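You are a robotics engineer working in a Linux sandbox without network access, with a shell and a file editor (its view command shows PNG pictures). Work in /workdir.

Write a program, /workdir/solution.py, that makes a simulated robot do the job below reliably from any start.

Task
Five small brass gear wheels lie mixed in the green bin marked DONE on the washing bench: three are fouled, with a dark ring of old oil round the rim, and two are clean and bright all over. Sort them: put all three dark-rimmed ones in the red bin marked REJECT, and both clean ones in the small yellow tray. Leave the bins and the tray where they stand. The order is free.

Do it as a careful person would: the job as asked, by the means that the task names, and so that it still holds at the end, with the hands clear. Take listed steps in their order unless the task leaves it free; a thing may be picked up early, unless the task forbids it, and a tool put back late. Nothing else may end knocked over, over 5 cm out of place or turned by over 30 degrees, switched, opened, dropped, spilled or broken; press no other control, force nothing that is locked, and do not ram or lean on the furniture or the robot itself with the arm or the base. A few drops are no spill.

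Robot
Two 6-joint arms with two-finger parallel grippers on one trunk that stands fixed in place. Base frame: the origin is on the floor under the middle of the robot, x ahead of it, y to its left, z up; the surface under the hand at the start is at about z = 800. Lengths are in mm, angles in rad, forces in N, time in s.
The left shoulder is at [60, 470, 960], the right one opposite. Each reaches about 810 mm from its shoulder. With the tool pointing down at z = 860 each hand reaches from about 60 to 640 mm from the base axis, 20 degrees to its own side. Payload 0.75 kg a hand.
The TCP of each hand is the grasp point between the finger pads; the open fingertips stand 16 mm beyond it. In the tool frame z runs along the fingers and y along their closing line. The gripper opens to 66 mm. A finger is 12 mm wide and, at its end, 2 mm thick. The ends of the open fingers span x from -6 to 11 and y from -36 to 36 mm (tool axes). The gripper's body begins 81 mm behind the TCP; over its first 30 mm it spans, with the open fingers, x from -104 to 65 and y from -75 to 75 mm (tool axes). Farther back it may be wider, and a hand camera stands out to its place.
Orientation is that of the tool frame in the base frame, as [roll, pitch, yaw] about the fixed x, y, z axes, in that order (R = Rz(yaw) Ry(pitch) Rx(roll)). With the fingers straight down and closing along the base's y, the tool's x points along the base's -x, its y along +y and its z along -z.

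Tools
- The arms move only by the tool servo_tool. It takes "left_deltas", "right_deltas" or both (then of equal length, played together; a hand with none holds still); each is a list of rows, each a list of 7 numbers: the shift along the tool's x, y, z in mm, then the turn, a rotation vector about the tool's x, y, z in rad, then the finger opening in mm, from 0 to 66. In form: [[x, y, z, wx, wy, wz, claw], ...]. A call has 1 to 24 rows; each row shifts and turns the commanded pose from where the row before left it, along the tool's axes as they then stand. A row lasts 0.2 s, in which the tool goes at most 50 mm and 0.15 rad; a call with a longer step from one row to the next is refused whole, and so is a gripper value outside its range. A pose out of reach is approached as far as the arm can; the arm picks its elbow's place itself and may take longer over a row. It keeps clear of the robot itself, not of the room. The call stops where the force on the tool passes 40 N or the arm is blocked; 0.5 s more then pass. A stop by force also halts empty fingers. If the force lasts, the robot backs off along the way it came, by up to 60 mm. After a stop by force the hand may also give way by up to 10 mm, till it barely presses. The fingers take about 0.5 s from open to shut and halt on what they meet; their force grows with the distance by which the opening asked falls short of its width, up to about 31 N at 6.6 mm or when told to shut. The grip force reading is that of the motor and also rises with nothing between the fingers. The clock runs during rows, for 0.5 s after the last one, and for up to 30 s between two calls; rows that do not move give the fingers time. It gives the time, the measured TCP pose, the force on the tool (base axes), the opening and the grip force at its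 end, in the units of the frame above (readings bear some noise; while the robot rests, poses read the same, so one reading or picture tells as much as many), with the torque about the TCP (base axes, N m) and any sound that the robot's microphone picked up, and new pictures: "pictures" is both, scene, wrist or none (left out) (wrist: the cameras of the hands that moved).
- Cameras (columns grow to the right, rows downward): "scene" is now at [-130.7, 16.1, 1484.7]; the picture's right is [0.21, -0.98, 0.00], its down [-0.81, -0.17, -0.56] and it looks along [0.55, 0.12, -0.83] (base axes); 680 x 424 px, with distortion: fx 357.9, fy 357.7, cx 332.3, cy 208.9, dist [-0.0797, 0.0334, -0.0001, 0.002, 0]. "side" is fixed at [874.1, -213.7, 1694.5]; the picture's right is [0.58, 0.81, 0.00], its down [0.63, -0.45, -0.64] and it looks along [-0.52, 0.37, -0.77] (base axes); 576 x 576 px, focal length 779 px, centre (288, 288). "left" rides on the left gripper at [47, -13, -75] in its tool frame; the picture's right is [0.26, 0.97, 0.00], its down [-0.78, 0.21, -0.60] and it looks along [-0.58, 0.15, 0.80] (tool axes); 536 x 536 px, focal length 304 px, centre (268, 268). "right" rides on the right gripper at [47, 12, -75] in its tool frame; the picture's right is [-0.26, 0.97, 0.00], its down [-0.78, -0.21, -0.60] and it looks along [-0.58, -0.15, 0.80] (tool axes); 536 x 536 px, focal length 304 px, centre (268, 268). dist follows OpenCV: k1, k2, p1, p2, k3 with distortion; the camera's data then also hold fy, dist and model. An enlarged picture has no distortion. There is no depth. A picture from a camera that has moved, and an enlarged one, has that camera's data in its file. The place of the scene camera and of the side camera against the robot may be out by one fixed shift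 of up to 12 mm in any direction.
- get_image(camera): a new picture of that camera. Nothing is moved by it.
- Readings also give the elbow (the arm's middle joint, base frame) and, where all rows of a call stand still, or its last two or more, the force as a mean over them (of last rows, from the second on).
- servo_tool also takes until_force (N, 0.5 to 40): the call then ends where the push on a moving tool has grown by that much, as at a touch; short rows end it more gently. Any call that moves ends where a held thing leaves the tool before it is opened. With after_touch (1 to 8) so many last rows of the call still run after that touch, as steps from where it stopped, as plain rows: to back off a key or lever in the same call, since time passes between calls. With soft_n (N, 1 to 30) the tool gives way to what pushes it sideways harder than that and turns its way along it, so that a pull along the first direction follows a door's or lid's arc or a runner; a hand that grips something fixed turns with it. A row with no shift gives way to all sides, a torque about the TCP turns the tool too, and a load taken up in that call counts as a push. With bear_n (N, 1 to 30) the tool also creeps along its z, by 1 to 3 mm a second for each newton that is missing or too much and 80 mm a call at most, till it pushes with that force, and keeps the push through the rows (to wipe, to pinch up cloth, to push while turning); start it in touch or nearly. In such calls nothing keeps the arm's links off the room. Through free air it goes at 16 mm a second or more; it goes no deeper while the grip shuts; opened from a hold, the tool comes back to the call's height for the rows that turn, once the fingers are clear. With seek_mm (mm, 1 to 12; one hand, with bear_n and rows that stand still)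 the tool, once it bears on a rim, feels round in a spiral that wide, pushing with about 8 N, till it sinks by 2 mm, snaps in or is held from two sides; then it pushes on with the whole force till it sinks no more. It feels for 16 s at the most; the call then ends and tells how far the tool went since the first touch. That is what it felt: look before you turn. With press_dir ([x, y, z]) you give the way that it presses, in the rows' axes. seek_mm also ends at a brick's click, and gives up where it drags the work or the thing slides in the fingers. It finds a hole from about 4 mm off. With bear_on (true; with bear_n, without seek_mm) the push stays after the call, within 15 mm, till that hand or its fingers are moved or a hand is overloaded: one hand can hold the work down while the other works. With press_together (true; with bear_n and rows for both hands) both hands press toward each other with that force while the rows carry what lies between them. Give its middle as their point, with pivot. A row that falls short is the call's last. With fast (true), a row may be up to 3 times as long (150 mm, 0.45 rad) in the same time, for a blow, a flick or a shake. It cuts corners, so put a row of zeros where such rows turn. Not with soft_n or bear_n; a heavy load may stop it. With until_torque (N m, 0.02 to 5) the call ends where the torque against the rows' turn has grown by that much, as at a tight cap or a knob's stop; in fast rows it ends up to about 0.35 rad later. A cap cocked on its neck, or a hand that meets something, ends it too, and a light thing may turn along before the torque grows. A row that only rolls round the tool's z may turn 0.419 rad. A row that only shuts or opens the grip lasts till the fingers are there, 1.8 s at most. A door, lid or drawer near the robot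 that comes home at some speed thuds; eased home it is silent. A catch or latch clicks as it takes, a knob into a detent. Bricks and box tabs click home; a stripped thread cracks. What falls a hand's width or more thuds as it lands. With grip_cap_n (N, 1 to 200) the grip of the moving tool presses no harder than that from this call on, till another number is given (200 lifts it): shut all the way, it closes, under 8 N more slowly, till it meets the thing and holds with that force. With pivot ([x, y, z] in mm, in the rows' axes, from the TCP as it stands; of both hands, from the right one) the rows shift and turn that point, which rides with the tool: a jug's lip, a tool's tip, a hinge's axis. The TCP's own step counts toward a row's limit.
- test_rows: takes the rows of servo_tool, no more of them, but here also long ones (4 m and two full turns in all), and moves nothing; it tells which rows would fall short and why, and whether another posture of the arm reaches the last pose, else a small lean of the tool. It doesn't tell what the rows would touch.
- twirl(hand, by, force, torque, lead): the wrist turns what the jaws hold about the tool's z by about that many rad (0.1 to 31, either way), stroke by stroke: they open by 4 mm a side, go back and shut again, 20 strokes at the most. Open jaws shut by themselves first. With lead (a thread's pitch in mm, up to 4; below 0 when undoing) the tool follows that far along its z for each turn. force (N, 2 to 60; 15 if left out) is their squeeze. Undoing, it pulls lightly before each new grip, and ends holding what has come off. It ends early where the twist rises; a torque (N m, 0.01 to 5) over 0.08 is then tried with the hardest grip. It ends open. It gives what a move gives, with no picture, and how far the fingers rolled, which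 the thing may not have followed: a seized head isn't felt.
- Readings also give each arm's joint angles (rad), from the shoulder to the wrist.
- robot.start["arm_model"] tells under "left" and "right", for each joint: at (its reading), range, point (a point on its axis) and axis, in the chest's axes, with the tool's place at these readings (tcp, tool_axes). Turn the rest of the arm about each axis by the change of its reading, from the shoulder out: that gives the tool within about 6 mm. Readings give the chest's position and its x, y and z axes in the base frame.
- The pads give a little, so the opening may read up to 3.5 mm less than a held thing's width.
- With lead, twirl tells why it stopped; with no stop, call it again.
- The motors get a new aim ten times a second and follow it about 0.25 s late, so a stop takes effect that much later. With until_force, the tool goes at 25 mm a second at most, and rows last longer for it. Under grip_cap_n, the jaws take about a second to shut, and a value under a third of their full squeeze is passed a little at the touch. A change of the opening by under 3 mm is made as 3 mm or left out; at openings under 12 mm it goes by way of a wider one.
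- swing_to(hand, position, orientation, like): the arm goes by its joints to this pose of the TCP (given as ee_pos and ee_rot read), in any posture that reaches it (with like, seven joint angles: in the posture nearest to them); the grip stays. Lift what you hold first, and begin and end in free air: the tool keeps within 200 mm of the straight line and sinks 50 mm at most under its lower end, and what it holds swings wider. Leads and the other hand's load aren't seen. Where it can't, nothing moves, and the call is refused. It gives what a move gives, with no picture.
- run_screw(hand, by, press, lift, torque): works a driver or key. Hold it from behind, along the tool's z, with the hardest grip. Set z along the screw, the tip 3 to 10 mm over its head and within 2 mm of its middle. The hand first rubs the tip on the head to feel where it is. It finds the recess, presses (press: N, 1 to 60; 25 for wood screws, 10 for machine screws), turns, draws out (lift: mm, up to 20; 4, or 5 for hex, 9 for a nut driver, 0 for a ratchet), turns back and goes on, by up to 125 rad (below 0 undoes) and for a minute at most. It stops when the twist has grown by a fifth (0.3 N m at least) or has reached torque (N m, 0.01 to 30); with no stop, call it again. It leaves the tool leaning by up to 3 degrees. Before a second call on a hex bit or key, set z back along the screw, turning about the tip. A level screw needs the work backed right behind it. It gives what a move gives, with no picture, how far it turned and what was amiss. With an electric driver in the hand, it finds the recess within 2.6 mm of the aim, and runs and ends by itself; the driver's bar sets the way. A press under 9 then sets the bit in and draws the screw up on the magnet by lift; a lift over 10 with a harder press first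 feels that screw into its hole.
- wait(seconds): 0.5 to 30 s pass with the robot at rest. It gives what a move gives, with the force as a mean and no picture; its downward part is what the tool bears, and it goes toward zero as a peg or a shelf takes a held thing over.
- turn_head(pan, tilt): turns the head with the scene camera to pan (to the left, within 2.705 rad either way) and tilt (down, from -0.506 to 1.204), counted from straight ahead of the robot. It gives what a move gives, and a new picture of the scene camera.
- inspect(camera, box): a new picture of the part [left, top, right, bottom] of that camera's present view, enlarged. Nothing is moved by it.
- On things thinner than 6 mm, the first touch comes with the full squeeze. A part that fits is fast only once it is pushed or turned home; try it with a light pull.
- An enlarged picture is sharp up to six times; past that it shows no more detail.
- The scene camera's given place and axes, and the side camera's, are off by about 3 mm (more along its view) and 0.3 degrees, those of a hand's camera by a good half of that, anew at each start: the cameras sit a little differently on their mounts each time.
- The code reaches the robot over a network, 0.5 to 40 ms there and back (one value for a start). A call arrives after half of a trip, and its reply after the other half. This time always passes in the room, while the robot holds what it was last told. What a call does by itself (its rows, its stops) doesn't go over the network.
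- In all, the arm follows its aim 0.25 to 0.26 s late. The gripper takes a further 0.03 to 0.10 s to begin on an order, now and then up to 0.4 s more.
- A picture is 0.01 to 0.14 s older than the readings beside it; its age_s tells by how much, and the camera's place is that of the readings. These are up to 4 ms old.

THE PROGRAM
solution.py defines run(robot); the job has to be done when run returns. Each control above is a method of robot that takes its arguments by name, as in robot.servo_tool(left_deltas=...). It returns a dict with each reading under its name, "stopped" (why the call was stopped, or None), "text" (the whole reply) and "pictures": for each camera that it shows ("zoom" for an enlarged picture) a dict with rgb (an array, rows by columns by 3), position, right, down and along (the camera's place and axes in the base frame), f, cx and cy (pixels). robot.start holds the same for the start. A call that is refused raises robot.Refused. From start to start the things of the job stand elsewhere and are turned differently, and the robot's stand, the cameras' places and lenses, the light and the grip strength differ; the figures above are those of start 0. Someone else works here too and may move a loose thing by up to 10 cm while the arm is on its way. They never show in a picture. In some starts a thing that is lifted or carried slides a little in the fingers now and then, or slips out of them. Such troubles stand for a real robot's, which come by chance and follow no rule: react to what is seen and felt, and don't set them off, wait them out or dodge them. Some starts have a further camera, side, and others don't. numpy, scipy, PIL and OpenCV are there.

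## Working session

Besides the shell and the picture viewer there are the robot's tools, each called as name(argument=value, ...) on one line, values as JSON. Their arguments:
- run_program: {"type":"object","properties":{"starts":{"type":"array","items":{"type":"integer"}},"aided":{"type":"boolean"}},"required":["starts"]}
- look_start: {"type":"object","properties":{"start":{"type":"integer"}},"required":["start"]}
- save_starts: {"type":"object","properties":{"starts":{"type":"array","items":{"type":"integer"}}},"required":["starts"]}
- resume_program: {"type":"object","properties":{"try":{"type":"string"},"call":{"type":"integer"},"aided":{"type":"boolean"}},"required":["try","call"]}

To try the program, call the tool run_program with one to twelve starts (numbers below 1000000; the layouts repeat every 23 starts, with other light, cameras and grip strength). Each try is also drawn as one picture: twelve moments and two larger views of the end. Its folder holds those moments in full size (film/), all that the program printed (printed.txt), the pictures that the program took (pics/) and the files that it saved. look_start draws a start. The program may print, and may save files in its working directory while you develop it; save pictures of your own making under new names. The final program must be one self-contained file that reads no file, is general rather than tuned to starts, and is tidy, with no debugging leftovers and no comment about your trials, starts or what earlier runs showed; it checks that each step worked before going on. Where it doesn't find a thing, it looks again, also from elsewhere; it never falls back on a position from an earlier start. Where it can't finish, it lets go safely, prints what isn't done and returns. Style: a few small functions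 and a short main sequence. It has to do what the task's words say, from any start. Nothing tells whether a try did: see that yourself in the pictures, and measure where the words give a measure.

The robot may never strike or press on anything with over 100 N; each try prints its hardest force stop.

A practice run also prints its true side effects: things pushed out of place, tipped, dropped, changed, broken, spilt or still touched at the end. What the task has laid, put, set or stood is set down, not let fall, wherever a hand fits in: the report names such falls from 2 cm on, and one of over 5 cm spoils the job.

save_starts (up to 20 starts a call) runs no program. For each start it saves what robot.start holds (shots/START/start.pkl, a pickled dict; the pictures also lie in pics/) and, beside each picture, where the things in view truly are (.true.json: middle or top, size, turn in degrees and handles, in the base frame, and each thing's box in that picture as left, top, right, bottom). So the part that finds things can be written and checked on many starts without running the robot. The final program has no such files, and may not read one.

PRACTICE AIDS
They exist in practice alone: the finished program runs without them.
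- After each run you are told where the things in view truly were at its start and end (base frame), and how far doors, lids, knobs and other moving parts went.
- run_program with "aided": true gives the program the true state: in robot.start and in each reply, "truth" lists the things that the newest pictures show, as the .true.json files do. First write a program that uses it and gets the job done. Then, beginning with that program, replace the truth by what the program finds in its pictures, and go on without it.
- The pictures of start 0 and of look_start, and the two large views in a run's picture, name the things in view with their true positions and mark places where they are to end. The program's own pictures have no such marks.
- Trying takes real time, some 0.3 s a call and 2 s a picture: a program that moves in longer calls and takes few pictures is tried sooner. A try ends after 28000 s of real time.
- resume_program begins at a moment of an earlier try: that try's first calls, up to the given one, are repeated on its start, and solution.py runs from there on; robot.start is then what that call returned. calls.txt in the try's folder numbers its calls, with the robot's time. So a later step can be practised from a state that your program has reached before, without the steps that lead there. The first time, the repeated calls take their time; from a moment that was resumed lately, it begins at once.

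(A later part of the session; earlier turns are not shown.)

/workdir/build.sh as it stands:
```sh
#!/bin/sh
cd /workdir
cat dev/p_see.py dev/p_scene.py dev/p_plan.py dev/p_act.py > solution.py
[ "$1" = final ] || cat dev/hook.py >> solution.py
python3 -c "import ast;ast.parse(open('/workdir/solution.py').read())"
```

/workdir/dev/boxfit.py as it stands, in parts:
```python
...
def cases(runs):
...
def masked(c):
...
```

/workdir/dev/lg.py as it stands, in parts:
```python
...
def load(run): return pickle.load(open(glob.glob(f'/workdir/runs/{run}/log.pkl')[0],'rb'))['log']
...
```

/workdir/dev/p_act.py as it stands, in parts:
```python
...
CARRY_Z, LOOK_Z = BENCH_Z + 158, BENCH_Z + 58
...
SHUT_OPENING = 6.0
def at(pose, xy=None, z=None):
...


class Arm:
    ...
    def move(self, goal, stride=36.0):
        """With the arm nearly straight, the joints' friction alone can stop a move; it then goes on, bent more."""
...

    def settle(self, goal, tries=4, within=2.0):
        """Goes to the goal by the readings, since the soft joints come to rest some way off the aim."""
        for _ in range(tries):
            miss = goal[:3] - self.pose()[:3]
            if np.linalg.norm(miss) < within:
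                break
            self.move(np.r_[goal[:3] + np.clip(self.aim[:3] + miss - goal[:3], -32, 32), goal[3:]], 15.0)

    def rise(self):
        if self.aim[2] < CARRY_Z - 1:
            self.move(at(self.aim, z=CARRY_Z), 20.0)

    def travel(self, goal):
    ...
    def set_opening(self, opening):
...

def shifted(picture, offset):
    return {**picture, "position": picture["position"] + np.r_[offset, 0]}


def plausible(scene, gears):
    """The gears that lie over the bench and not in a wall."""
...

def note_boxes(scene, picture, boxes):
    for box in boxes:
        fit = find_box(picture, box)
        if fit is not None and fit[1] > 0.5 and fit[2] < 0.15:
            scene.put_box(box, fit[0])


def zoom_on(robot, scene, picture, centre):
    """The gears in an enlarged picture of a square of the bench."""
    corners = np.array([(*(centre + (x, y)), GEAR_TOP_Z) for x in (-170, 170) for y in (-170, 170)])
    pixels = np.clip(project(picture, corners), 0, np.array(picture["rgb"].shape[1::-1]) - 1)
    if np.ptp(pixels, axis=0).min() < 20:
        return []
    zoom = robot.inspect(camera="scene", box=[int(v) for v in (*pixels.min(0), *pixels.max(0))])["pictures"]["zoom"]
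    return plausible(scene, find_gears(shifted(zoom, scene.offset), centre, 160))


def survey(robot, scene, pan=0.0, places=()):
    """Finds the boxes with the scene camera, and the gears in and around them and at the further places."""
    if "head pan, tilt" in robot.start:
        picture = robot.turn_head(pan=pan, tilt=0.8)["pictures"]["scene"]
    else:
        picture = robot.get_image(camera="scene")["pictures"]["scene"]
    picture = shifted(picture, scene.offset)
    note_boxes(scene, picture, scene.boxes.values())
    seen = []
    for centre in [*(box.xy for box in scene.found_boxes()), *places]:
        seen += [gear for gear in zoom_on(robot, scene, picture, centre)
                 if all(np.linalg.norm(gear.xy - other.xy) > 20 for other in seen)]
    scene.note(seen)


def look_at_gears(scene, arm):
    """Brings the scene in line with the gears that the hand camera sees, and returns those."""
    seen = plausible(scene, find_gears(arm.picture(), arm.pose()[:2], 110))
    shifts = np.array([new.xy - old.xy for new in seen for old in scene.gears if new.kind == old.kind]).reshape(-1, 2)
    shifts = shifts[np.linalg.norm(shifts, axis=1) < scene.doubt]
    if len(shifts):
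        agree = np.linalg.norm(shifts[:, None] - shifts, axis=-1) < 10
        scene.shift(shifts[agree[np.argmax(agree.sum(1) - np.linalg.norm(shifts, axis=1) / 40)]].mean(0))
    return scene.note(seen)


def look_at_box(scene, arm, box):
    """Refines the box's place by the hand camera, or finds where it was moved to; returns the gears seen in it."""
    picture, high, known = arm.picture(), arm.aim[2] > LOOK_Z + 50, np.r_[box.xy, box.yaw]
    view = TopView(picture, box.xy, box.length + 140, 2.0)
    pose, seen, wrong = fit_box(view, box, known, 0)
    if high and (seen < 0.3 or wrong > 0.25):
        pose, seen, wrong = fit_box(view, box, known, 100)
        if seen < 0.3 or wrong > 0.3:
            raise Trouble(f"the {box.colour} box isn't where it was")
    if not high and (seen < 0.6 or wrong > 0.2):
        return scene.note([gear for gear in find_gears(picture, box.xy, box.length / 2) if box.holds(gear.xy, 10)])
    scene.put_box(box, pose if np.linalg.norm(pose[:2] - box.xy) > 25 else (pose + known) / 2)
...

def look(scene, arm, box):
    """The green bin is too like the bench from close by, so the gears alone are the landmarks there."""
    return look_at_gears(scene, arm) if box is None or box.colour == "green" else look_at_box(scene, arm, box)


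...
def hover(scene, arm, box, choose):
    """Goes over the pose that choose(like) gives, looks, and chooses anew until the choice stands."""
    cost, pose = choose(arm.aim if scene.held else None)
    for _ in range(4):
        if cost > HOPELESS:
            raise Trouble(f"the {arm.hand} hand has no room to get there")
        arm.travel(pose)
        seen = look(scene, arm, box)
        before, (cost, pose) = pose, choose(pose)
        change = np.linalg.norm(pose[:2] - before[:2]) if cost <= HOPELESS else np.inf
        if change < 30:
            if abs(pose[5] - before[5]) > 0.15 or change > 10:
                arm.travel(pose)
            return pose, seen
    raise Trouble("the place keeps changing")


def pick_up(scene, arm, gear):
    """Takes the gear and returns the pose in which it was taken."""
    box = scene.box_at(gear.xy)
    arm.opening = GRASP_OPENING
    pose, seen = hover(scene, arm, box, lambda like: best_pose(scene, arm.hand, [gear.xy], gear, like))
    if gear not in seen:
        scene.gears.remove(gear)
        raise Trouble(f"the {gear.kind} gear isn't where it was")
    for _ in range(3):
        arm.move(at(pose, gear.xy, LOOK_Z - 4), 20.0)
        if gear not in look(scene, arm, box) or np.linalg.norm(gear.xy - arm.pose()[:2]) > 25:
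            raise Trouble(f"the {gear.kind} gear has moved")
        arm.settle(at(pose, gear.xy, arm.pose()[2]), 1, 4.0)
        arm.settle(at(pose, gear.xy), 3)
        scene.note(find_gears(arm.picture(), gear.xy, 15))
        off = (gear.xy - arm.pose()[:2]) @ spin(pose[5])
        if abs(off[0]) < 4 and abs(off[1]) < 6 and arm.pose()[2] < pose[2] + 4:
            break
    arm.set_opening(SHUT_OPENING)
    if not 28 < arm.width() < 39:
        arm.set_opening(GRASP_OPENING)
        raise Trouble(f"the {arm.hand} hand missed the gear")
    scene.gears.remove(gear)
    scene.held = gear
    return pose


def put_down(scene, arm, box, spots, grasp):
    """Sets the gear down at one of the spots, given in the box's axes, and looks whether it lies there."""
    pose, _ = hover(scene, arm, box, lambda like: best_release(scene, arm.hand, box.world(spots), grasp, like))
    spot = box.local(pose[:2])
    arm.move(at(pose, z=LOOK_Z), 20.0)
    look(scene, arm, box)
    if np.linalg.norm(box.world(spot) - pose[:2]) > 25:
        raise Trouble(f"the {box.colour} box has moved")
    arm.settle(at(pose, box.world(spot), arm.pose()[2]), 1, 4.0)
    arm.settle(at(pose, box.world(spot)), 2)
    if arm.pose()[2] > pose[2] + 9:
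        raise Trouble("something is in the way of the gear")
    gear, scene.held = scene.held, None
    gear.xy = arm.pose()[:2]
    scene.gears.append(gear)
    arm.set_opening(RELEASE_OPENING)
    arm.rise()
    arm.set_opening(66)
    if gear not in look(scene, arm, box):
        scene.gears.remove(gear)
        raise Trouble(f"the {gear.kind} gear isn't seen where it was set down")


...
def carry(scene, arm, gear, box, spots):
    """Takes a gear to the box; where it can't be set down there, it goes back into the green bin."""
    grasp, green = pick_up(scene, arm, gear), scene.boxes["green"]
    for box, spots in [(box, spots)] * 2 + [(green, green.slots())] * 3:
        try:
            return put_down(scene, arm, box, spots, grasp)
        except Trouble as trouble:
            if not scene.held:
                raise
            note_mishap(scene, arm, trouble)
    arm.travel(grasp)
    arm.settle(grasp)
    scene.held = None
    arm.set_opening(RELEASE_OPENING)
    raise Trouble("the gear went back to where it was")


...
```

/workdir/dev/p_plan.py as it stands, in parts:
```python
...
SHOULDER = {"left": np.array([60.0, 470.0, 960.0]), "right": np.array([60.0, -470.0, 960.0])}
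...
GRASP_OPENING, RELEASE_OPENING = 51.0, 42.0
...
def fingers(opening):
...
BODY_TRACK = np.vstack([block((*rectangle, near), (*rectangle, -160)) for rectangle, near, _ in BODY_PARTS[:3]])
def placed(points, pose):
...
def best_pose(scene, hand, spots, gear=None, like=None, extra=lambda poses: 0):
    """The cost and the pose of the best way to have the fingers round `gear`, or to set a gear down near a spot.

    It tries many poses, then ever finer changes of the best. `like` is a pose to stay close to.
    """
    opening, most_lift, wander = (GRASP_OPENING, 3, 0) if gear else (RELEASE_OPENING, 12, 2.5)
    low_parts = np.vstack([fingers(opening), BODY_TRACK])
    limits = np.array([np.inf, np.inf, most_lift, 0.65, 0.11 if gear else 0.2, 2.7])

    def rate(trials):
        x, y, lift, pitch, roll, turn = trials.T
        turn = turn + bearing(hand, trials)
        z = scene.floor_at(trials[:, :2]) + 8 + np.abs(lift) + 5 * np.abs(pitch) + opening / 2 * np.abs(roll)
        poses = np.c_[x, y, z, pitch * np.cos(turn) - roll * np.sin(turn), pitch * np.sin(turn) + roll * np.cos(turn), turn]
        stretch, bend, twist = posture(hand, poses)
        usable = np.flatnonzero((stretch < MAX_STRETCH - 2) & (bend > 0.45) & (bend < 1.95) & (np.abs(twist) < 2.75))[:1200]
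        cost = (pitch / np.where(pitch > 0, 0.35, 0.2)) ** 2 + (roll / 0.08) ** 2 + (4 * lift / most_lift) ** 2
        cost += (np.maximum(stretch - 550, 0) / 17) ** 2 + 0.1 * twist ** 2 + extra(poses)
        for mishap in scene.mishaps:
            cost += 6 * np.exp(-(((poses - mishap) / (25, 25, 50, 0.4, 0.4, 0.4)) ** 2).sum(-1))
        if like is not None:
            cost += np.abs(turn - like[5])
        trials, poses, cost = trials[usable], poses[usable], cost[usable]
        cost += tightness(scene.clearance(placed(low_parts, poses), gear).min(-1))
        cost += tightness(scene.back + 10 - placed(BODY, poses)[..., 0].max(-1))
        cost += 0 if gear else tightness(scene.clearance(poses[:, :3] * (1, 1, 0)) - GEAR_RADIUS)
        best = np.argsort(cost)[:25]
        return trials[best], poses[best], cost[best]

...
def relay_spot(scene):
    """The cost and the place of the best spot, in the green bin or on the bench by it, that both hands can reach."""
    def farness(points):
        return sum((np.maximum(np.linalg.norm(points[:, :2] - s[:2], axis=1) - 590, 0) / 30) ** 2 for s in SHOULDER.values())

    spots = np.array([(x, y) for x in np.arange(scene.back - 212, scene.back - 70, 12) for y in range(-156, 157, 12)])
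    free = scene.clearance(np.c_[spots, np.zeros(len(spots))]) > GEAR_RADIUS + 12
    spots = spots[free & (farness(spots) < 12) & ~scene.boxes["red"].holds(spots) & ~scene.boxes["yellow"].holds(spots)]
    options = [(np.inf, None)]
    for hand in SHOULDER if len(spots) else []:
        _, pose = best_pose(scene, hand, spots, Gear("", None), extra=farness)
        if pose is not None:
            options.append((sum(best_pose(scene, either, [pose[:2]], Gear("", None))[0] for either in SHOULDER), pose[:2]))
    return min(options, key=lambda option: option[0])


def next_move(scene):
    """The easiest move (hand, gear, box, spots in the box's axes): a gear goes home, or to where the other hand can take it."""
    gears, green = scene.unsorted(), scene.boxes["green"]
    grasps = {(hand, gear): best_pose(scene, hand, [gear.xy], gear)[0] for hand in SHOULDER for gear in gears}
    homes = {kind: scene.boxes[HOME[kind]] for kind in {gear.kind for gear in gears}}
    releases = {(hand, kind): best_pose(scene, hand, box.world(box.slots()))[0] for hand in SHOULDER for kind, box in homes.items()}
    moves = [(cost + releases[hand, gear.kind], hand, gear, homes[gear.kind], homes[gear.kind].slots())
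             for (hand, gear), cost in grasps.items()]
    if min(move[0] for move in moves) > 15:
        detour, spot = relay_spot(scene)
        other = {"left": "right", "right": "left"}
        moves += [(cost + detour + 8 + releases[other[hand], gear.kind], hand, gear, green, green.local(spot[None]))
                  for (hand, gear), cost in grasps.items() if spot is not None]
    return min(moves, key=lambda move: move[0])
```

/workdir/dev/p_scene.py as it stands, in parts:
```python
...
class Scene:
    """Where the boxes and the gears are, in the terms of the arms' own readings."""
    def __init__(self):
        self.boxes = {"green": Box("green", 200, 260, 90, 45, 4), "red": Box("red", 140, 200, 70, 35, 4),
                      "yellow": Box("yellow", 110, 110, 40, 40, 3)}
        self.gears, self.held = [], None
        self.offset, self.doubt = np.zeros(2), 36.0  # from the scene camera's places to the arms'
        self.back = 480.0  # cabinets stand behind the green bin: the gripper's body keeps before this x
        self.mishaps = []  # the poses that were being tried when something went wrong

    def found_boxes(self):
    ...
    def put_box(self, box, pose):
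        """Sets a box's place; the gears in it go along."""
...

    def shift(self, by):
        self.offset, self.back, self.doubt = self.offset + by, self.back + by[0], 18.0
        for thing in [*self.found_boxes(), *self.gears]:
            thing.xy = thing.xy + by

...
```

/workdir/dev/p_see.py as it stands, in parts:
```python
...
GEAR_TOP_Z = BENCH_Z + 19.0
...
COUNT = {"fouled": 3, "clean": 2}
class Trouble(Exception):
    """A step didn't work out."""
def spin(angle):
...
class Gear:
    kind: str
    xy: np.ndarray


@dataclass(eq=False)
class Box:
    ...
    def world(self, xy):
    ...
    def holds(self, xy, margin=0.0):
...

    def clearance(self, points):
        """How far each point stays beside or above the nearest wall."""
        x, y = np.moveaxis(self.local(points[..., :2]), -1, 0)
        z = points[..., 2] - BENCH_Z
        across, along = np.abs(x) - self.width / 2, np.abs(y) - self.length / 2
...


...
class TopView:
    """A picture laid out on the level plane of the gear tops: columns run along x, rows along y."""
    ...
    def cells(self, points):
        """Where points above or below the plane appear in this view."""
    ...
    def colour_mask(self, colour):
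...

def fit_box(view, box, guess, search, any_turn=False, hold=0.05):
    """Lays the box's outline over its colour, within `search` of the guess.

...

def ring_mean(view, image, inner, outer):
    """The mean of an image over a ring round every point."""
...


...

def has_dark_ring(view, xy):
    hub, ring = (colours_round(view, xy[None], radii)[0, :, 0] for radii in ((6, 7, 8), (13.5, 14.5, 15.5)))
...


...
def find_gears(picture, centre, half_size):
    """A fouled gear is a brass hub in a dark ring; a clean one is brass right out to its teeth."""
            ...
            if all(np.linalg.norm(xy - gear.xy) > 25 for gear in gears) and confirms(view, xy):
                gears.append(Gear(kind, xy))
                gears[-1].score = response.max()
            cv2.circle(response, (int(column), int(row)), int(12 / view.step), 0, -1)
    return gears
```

```bash
cd /workdir && python3 - <<'EOF'
s=open('dev/p_see.py').read()
s=s.replace('''    kind: str
    xy: np.ndarray

''','''    """Seen from above, a fouled gear shows its ring, or its teeth if it lies upside down; only the top has a hub."""
    kind: str
    xy: np.ndarray
    toothed: bool = False
    hub: bool = True

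''',1)
s=s.replace("                gears[-1].score = response.max()\n","")
a=s.index('def fit_box'); b=s.index('def ring_mean')
s=s[:a]+'''def fit_box(view, box, near=None):
    """Lays the box's outline over its colour: turned any way `near` a point, or else close to its known place.

    Returns (x, y, yaw), the part of the outline seen in that colour, and the part of what is seen that disagrees.
    Dark grey and unseen places count neither way, since the robot may be hiding the box there.
    """
    mask = view.colour_mask(box.colour)
    hidden = (view.value < 0.12) | ((view.saturation < 0.3) & (view.value < 0.45))
    neutral = (view.saturation < 0.3) | ((view.hue > 30) & (view.hue < 100))
    weight = np.select([mask, hidden, neutral], [1, 0, -0.15], -1).astype(np.float32)
    corners = box.corners()
    guess, hold = (np.r_[box.xy, box.yaw], (8, 8, 50000)) if near is None else (np.r_[near, 0], (0.05, 0.05, 0))

    def outline(pose):
        points = np.c_[corners[:, :2] @ spin(pose[2]).T + pose[:2], corners[:, 2]]
        return cv2.convexHull((view.cells(points) * 16).astype(np.int32))

    def inside(pose):
        return cv2.fillConvexPoly(np.zeros(mask.shape, np.uint8), outline(pose), 1, shift=4)

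    def score(pose):
        return float(np.vdot(weight, inside(pose))) * view.step ** 2 - (pose - guess) ** 2 @ hold

    def climb(pose):
        best, stride = score(pose), 12.0
        moves = np.array([(x, y, a / 90) for x in (-1, 0, 1) for y in (-1, 0, 1) for a in (-1, 0, 1)])
        while stride > 0.7:
            scores = [score(pose + stride * move) for move in moves]
            if max(scores) > best:
                pose, best = pose + stride * moves[np.argmax(scores)], max(scores)
            else:
                stride /= 2
        return pose

    seeds = [guess]
    if near is not None:
        shifts, turns = range(-50, 51, 25), np.radians(range(0, 90 if box.width == box.length else 360, 30))
        seeds = [max((guess + (x, y, turn) for x in shifts for y in shifts), key=score) for turn in turns]
    pose = max(map(climb, sorted(seeds, key=score)[-6:]), key=score)
    covered = inside(pose) > 0
    around = cv2.dilate(covered.astype(np.uint8), np.ones((int(60 / view.step),) * 2)) > 0
    right = (mask & covered).sum()
    wrong = (covered & (weight == -1)).sum() + (mask & around & ~covered).sum()
    return pose, right / max(cv2.contourArea(outline(pose)) / 256, 1), wrong / max(right + wrong, 1)


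def find_box(picture, box):
    """Searches the whole bench in one picture; returns what fit_box gives for the best patch of the box's colour."""
    view = TopView(picture, (460, 0), np.array([300, 760]), 4.0)
    mask = cv2.morphologyEx(view.colour_mask(box.colour).astype(np.uint8), cv2.MORPH_OPEN, np.ones((3, 3)))
    _, _, stats, centres = cv2.connectedComponentsWithStats(mask)
    fits = [(None, 0, 1)]
    for i in 1 + np.argsort(-stats[1:, cv2.CC_STAT_AREA])[:3]:
        if stats[i, cv2.CC_STAT_AREA] * view.step ** 2 > 0.2 * box.width * box.length:
            centre = view.origin + centres[i] * view.step
            fits.append(fit_box(TopView(picture, centre, box.length + 40, 2.0), box, centre))
    return max(fits, key=lambda fit: fit[1] - 2 * fit[2])


'''+s[b:]
s=s.replace('''def has_dark_ring''','''def has_hub(view, xy):
    shade = np.log(view.rgb.sum(-1) + 0.1)
    detail = cv2.GaussianBlur(shade, (0, 0), 0.7 / view.step) - cv2.GaussianBlur(shade, (0, 0), 1.5 / view.step)
    column, row = np.round((xy - view.origin) / view.step).astype(int)
    return ring_mean(view, detail ** 2, 0, 7)[row, column] > 0.012 ** 2


def has_dark_ring''')
s=s.replace("gears.append(Gear(kind, xy))",'gears.append(Gear(kind, xy, kind == "clean", has_hub(view, xy)))')
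open('dev/p_see.py','w').write(s)

s=open('dev/p_scene.py').read()
s=s.replace('''        self.offset, self.doubt = np.zeros(2), 36.0  # from the scene camera's places to the arms'
''','''        self.offset, self.trust = np.zeros(2), 0.0  # from the scene camera's places to the arms'
        self.landmarks = []  # the gears as the scene camera last saw them
''')
a=s.index('    def shift(self'); b=s.index('    def clearance(self')
s=s[:a]+'''    def align(self, seen, weight):
        """Keeps the offset at the weighted mean of how the hand cameras and the scene camera differ about the gears."""
        shifts = np.reshape([new.xy - old.xy for new in seen for old in self.landmarks if new.toothed == old.toothed], (-1, 2))
        shifts = shifts[np.linalg.norm(shifts, axis=1) < (22 if self.trust else 36)]
        if len(shifts):
            agree = np.linalg.norm(shifts[:, None] - shifts, axis=-1) < 10
            self.trust += weight
            by = shifts[agree[np.argmax(agree.sum(1) - np.linalg.norm(shifts, axis=1) / 40)]].mean(0) * weight / self.trust
            self.offset, self.back = self.offset + by, self.back + by[0]
            for thing in [*self.found_boxes(), *self.gears, *self.landmarks]:
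                thing.xy = thing.xy + by

    def note(self, seen):
        """Takes each gear seen for a known one nearby, or for one still missing; returns those that it was taken for."""
        def mismatch(new, old):
            if new.toothed != old.toothed and (old.xy is not None or old.kind == "clean"):
                return 100
            far = 5 if old.xy is None else np.linalg.norm(new.xy - old.xy) ** 0.5
            return far + (new.kind != old.kind) * (4 if new.hub else 1)

        kinds = [gear.kind for gear in [*self.gears, self.held] if gear]
        known = self.gears + [Gear(kind, None, True) for kind, count in COUNT.items() for _ in range(count - kinds.count(kind))]
        cost = np.reshape([[mismatch(new, old) for old in known] for new in seen], (len(seen), len(known)))
        pairs = [(seen[i], known[j]) for i, j in zip(*linear_sum_assignment(cost)) if cost[i, j] < 100]
        for new, old in pairs:
            old.xy, old.toothed = new.xy, new.toothed
        self.gears = [gear for gear in known if gear.xy is not None]
        return [old for _, old in pairs]

'''+s[b:]
open('dev/p_scene.py','w').write(s)

s=open('dev/p_plan.py').read()
s=s.replace('''    low_parts = np.vstack([fingers(opening), BODY_TRACK])
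''','''    low_parts = np.vstack([fingers(opening), BODY_TRACK])
    sway = np.maximum(-60 - low_parts[:, 2], 0).clip(max=25) / 6  # the body lies farther from where it is read
''')
s=s.replace("scene.clearance(placed(low_parts, poses), gear).min(-1)","(scene.clearance(placed(low_parts, poses), gear) - sway).min(-1)")
s=s.replace('''        for mishap in scene.mishaps:
            cost += 6 * np.exp(-(((poses - mishap) / (25, 25, 50, 0.4, 0.4, 0.4)) ** 2).sum(-1))
''','''        alike = [np.exp(-(((poses - mishap) / (25, 25, 50, 0.4, 0.4, 0.4)) ** 2).sum(-1)) for mishap in scene.mishaps]
        cost += 12 * np.tanh(sum(alike) / 3)
''')
s=s.replace('''    def farness(points):
        return sum((np.maximum(np.linalg.norm(points[:, :2] - s[:2], axis=1) - 590, 0) / 30) ** 2 for s in SHOULDER.values())
''','''    def farness(points):
        return sum((np.maximum(np.linalg.norm(points[..., :2] - s[:2], axis=-1) - 590, 0) / 30) ** 2 for s in SHOULDER.values())

    def exposure(points):
        """A gear that slips near the bench's front edge may go over it."""
        return (np.maximum(scene.back - 150 - points[..., 0], 0) / 20) ** 2 * ~scene.boxes["green"].holds(points[..., :2])
''')
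s=s.replace("extra=farness)","extra=lambda poses: farness(poses) + exposure(poses))")
s=s.replace('''options.append((sum(best_pose(scene, either, [pose[:2]], Gear("", None))[0] for either in SHOULDER), pose[:2]))''','''cost = sum(best_pose(scene, either, [pose[:2]], Gear("", None))[0] for either in SHOULDER)
            options.append((cost + exposure(pose), pose[:2]))''')
open('dev/p_plan.py','w').write(s)

s=open('dev/p_act.py').read()
a=s.index('    def settle('); b=s.index('    def rise(')
s=s[:a]+'''    def lower(self, goal):
        """Goes down to the goal by the readings, since the soft joints come to rest some way off the aim."""
        def corrected(miss):
            return np.r_[self.aim[:3] + miss, goal[3:]]

        if np.linalg.norm(goal[:2] - self.pose()[:2]) > 4:
            self.move(corrected(np.r_[goal[:2] - self.pose()[:2], 0]), 15.0)
        self.move(at(corrected(goal[:3] - self.pose()[:3]), z=goal[2] - 6), 15.0)
        for _ in range(2):
            miss = goal[:3] - self.pose()[:3]
            if np.linalg.norm(miss) < 2 or miss[2] < -10:
                break
            self.move(corrected(miss), 15.0)
        return self.pose()[2] - goal[2]

'''+s[b:]
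s=s.replace('''def shifted(picture, offset):
    return {**picture, "position": picture["position"] + np.r_[offset, 0]}
''','''def shifted(picture, offset, drop=0.0):
    return {**picture, "position": picture["position"] + np.r_[offset, -drop]}


def scene_picture(robot, scene, pan=0.0):
    reply = robot.turn_head(pan=pan, tilt=0.8) if "head pan, tilt" in robot.start else robot.get_image(camera="scene")
    return shifted(reply["pictures"]["scene"], scene.offset)
''')
a=s.index('def note_boxes'); b=s.index('def zoom_on')
s=s[:a]+'''def note_boxes(scene, picture, boxes):
    for box in boxes:
        pose, seen, wrong = find_box(picture, box)
        if wrong < 0.15 and seen > (0.5 if box.xy is None or np.linalg.norm(pose[:2] - box.xy) > 35 else 0.8):
            scene.put_box(box, pose)


'''+s[b:]
a=s.index('    if "head pan, tilt" in robot.start:\n'); b=s.index('    note_boxes(scene, picture, scene.boxes.values())')
s=s[:a]+"    picture = scene_picture(robot, scene, pan)\n"+s[b:]
s=s.replace('''    scene.note(seen)


def look_at_gears''','''    scene.note(seen)
    scene.landmarks = seen


def look_at_gears''')
a=s.index('def look_at_gears'); b=s.index('def look(')
s=s[:a]+'''def look_at_gears(scene, arm):
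    """Returns the gears that the hand camera sees; from close by they may show at a slightly different height."""
    picture, pose = arm.picture(), arm.pose()
    for drop in (0, 7, -7):
        seen = plausible(scene, find_gears(shifted(picture, (0, 0), drop), pose[:2], 110))
        if scene.held or any(np.linalg.norm(gear.xy - pose[:2]) < 30 for gear in seen):
            scene.align(seen, 1 if pose[2] > LOOK_Z + 40 else 2)
            return scene.note(seen)
    return scene.note(plausible(scene, find_gears(picture, pose[:2], 110)))


def look_at_box(scene, arm, box):
    """Refines the box's place by the hand camera and returns the gears seen in it."""
    picture = arm.picture()
    pose, _, wrong = fit_box(TopView(picture, box.xy, box.length + 40, 2.0), box)
    if wrong > 0.4:
        raise Trouble(f"the {box.colour} box isn't where it was")
    scene.put_box(box, pose)
    return scene.note([gear for gear in find_gears(picture, box.xy, box.length / 2) if box.holds(gear.xy, 10)])


'''+s[b:]
s=s.replace('''        arm.travel(pose)
        seen = look(scene, arm, box)
''','''        arm.travel(pose)
        if scene.held:
            note_boxes(scene, scene_picture(arm.robot, scene), [box])
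        seen = look(scene, arm, box)
''')
a=s.index("    for _ in range(3):\n        arm.move(at(pose, gear.xy, LOOK_Z - 4)"); b=s.index("    arm.set_opening(SHUT_OPENING)")
s=s[:a]+'''    for _ in range(3):
        for z in (LOOK_Z - 4, GEAR_TOP_Z + 14):
            arm.move(at(pose, gear.xy, z), 20.0)
            if gear in look(scene, arm, box):
                break
        if np.linalg.norm(gear.xy - pose[:2]) > 25:
            raise Trouble(f"the {gear.kind} gear has moved")
        short = arm.lower(at(pose, gear.xy))
        scene.note(find_gears(arm.picture(), gear.xy, 15))
        off = (gear.xy - arm.pose()[:2]) @ spin(pose[5])
        if abs(off[0]) < 4.5 and abs(off[1]) < 6 and short < 4:
            break
    if short > 8:
        raise Trouble(f"something is in the way of the {arm.hand} hand")
'''+s[b:]
s=s.replace('''    arm.settle(at(pose, box.world(spot), arm.pose()[2]), 1, 4.0)
    arm.settle(at(pose, box.world(spot)), 2)
    if arm.pose()[2] > pose[2] + 9:
''','''    if arm.lower(at(pose, box.world(spot))) > 9:
''')
s=s.replace("    arm.settle(grasp)\n","    arm.move(at(grasp, z=LOOK_Z), 20.0)\n    arm.lower(grasp)\n")
open('dev/p_act.py','w').write(s)
EOF
./build.sh
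cat > dev/t_hold.py <<'EOF'
import sys
exec(open('/workdir/dev/boxfit.py').read().split("if __name__=='__main__':\n    ims")[0])
E={}; rng=np.random.default_rng(0)
for c in cases(sys.argv[1:]):
    b=Scene().boxes[c['k']]; p=masked(c); g=c['true'].copy(); per=np.pi/2 if c['k']=='yellow' else np.pi
    g[2]=c['known'][2]+(g[2]-c['known'][2]+per/2)%per-per/2
    for d in (8,60):
        b.xy=g[:2]+d*spin(rng.uniform(0,7))[0]; b.yaw=g[2]
        pose,seen,wrong=fit_box(TopView(p,b.xy,b.length+40,2.),b)
        E.setdefault((c['k'],'hi' if c['high'] else 'lo',c['held'],d),[]).append((np.linalg.norm(pose[:2]-g[:2]),100*wrong,100*seen))
for k,v in sorted(E.items()):
    v=np.array(v); print(k,len(v),'err',np.percentile(v[:,0],[50,90,100]).round(),'wrong',np.percentile(v[:,1],[0,10,50,90,100]).round(),'seen',v[:,2].min().round())
EOF
(python3 dev/t_hold.py 009_start{0,2,7,11,15,18,19,22} >/tmp/a.txt & python3 dev/t_plan.py s 0 2 3 22 18 13 15 20 > /tmp/b.txt; wait); cat /tmp/a.txt /tmp/b.txt
```

```text
('red', 'hi', False, 8) 23 err [ 5.  8. 11.] wrong [ 1.  2.  5.  9. 11.] seen 40.0
('red', 'hi', False, 60) 23 err [42. 48. 51.] wrong [16. 24. 32. 39. 49.] seen 31.0
('red', 'hi', True, 8) 40 err [ 5. 11. 18.] wrong [ 1.  3.  6. 10. 14.] seen 27.0
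('red', 'hi', True, 60) 40 err [48. 54. 61.] wrong [10. 24. 35. 48. 67.] seen 15.0
('red', 'lo', True, 8) 26 err [ 5. 10. 15.] wrong [ 3.  3.  8. 18. 22.] seen 19.0
('red', 'lo', True, 60) 26 err [49. 55. 57.] wrong [ 7. 17. 27. 38. 44.] seen 11.0
('yellow', 'hi', False, 8) 16 err [4. 8. 9.] wrong [0. 0. 1. 3. 6.] seen 84.0
('yellow', 'hi', False, 60) 16 err [46. 53. 57.] wrong [43. 50. 56. 60. 64.] seen 37.0
('yellow', 'hi', True, 8) 17 err [4. 7. 9.] wrong [0. 1. 2. 8. 9.] seen 35.0
('yellow', 'hi', True, 60) 17 err [53. 56. 60.] wrong [36. 41. 57. 80. 88.] seen 5.0
('yellow', 'lo', True, 8) 16 err [5. 7. 8.] wrong [0. 1. 3. 6. 8.] seen 34.0
('yellow', 'lo', True, 60) 16 err [52. 57. 59.] wrong [45. 49. 58. 74. 76.] seen 14.0
0 lfR 1+0 | lfR 0+1 | lfR 1+2 | lcB 0+7 | rcY 0+2 | lcB 1+12 | rcY 0+10 28s
2 lfR 1+0 | lfR 0+1 | lfR 1+1 | lcB 0+9 | rcY 0+20 | lcG 2+1 | lcB 0+5 | rcY 0+35 33s
3 lfR 0+0 | lfR 0+1 | lfR 1+6 | lcY 0+36 | lcB 2+18 | rcY 1+10 18s
22 lfR 0+0 | lfR 0+1 | lfR 1+2 | lcB 0+8 | rcY 0+28 | lcB 1+13 | rcY 0+58 26s
18 rcY 1+2 | rcY 2+8 | lfR 29+3 | rfG 1+1 | lfR 19+2 | rfG 4+2 | lfR 17+3 26s
13 rcY 1+2 | lfR 10+1 | rcY 4+8 | rfG 1+1 | lfR 9+1 | rfG 9+2 | lfR 9+2 21s
15 rcY 1+2 | rcY 1+8 | rfR 0+10 | rfR 0+27 | rfR 1+38 18s
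20 lfR 1+0 | lfR 0+1 | lfR 2+3 | rcY 6+3 | lcG 4+1 | rcY 4+7 17s
```

```bash
cd /workdir && sed -i 's/if wrong > 0.4:/if wrong > 0.28:/' dev/p_act.py && python3 - <<'EOF'
s=open('dev/p_plan.py').read()
s=s.replace("points[..., 0], 0) / 20) ** 2 * ~","points[..., 0], 0) / 30) ** 2 * ~")
s=s.replace('''    opening, most_lift, wander = (GRASP_OPENING, 3, 0) if gear else (RELEASE_OPENING, 12, 2.5)
''','''    opening, most_lift = (GRASP_OPENING, 3) if gear else (RELEASE_OPENING, 12)
    wander = 2.5 if len(spots) > 1 and not gear else 0
''')
open('dev/p_plan.py','w').write(s)
EOF
(python3 dev/t_plan.py s 0 2 3 22 18 1 >/tmp/a.txt & python3 dev/t_plan.py s 13 15 20 5 6 9 > /tmp/b.txt; wait); cat /tmp/a.txt /tmp/b.txt; ./build.sh; python3 - <<'EOF'
import sys,pickle
exec(open('/workdir/solution.py').read().split('# ---- development hook')[0])
L=pickle.load(open('/workdir/runs/009_start22/log.pkl','rb'))['log']
class R:
    start={'head pan, tilt':0}
    def __init__(s,i): s.i=i
    def nxt(s,**k):
        e=L[s.i]; s.i+=1; n,p=next(iter(e['r']['pictures'].items())); p=dict(p); p['rgb']=cv2.imdecode(p['jpg'],1); return {'pictures':{n:p}}
    turn_head=inspect=nxt
sc=Scene(); survey(R(2),sc); print(sc.gears)
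sc.gears=[g for g in sc.gears if g.kind=='clean']+[Gear('fouled',np.array([440.,370])),Gear('fouled',np.array([395.,375]))]
survey(R(69),sc); print(sc.gears)
EOF
```

```text
0 lfR 1+0 | lfR 0+1 | lfR 1+2 | lcB 0+6 | rcY 0+2 | lcB 1+13 | rcY 0+9 27s
2 lfR 1+0 | lfR 0+1 | lfR 1+1 | lcB 0+6 | rcY 0+20 | lcG 2+3 | lcB 1+4 | rcY 0+34 30s
3 lfR 0+0 | lfR 0+1 | lfR 1+6 | lcB 0+7 | rcY 0+2 | lcB 2+19 | rcY 1+9 22s
22 lfR 0+0 | lfR 0+1 | lfR 1+2 | lcB 0+4 | rcY 0+29 | lcB 1+13 | rcY 0+66 29s
18 rcY 1+2 | rcY 2+8 | lfR 29+3 | rfG 1+2 | lfR 20+2 | rfG 4+2 | lfR 20+2 29s
1 rcY 1+6 | lfR 10+1 | rfR 1+12 | rfG 2+1 | lfR 8+1 | rcY 1+23 19s
13 rcY 1+2 | lfR 10+1 | rcY 4+8 | rfG 1+2 | lfR 11+1 | rfG 9+2 | lfR 9+2 27s
15 rcY 1+2 | rcY 1+8 | rfR 0+10 | rfR 0+27 | rfR 1+38 19s
20 lfR 1+0 | lfR 0+1 | lfR 2+3 | rcY 6+3 | lcG 4+1 | rcY 4+7 21s
5 lfR 1+0 | lfR 0+1 | lfR 1+2 | lcY 0+15 | lcY 1+21 17s
6 lfR 0+0 | lfR 0+1 | lfR 1+1 | lcY 0+14 | lcB 1+2 | rcY 1+12 20s
9 lfR 1+0 | lfR 0+1 | lfR 1+1 | lcY 0+9 | lcY 1+20 20s
[Gear(kind='fouled', xy=array([466.15213442, 127.49409628]), toothed=False, hub=True), Gear(kind='fouled', xy=array([415.90213442, 157.49409628]), toothed=False, hub=True), Gear(kind='fouled', xy=array([517.15213442,  96.74409628]), toothed=False, hub=True), Gear(kind='clean', xy=array([414.40213442,  96.74409628]), toothed=True, hub=True), Gear(kind='clean', xy=array([514.90213442, 156.74409628]), toothed=True, hub=True)]
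[Gear(kind='clean', xy=array([412.69326241,  94.6037234 ]), toothed=True, hub=True), Gear(kind='clean', xy=array([516.19326241, 158.3537234 ]), toothed=True, hub=True), Gear(kind='fouled', xy=array([448.45077369, 367.45338491]), toothed=False, hub=True), Gear(kind='fouled', xy=array([402.70077369, 374.95338491]), toothed=False, hub=True), Gear(kind='fouled', xy=array([398.44326241, 137.3537234 ]), toothed=True, hub=True)]
```

```bash
cd /workdir && python3 - <<'EOF'
s=open('dev/p_plan.py').read()
a=s.index("    options = [(np.inf, None)]"); b=s.index("def next_move")
s=s[:a]+'''    options, inside = [(np.inf, None)], scene.boxes["green"].holds(spots)
    for hand, some in ((hand, some) for hand in SHOULDER for some in (spots[inside], spots[~inside]) if len(some)):
        _, pose = best_pose(scene, hand, some, Gear("", None), extra=lambda poses: farness(poses) + exposure(poses))
        if pose is not None:
            cost = sum(best_pose(scene, either, [pose[:2]], Gear("", None))[0] for either in SHOULDER)
            options.append((cost + exposure(pose), pose[:2]))
    return min(options, key=lambda option: option[0])


'''+s[b:]
open('dev/p_plan.py','w').write(s)
EOF
(python3 dev/t_plan.py s 2 18 1 >/tmp/a.txt & python3 dev/t_plan.py s 13 15 20  > /tmp/b.txt; wait); cat /tmp/a.txt /tmp/b.txt; ./build.sh
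```

```text
2 lfR 1+0 | lfR 0+1 | lfR 1+1 | lcB 0+6 | rcY 0+20 | lcB 2+3 | rcY 0+34 42s
18 rcY 1+2 | rcY 2+8 | lfR 29+3 | rfG 1+2 | lfR 20+2 | rfG 4+2 | lfR 20+2 40s
1 rcY 1+6 | lfR 10+1 | rfR 1+12 | rfG 2+1 | lfR 8+1 | rcY 1+23 35s
13 rcY 1+2 | lfR 10+1 | rcY 4+8 | rfG 1+1 | lfR 9+2 | rfG 9+2 | lfR 9+2 34s
15 rcY 1+2 | rcY 1+8 | rfR 0+10 | rfR 0+27 | rfR 1+38 31s
20 lfR 1+0 | lfR 0+1 | lfR 2+3 | rcY 6+3 | lcG 4+1 | rcY 4+7 30s
```

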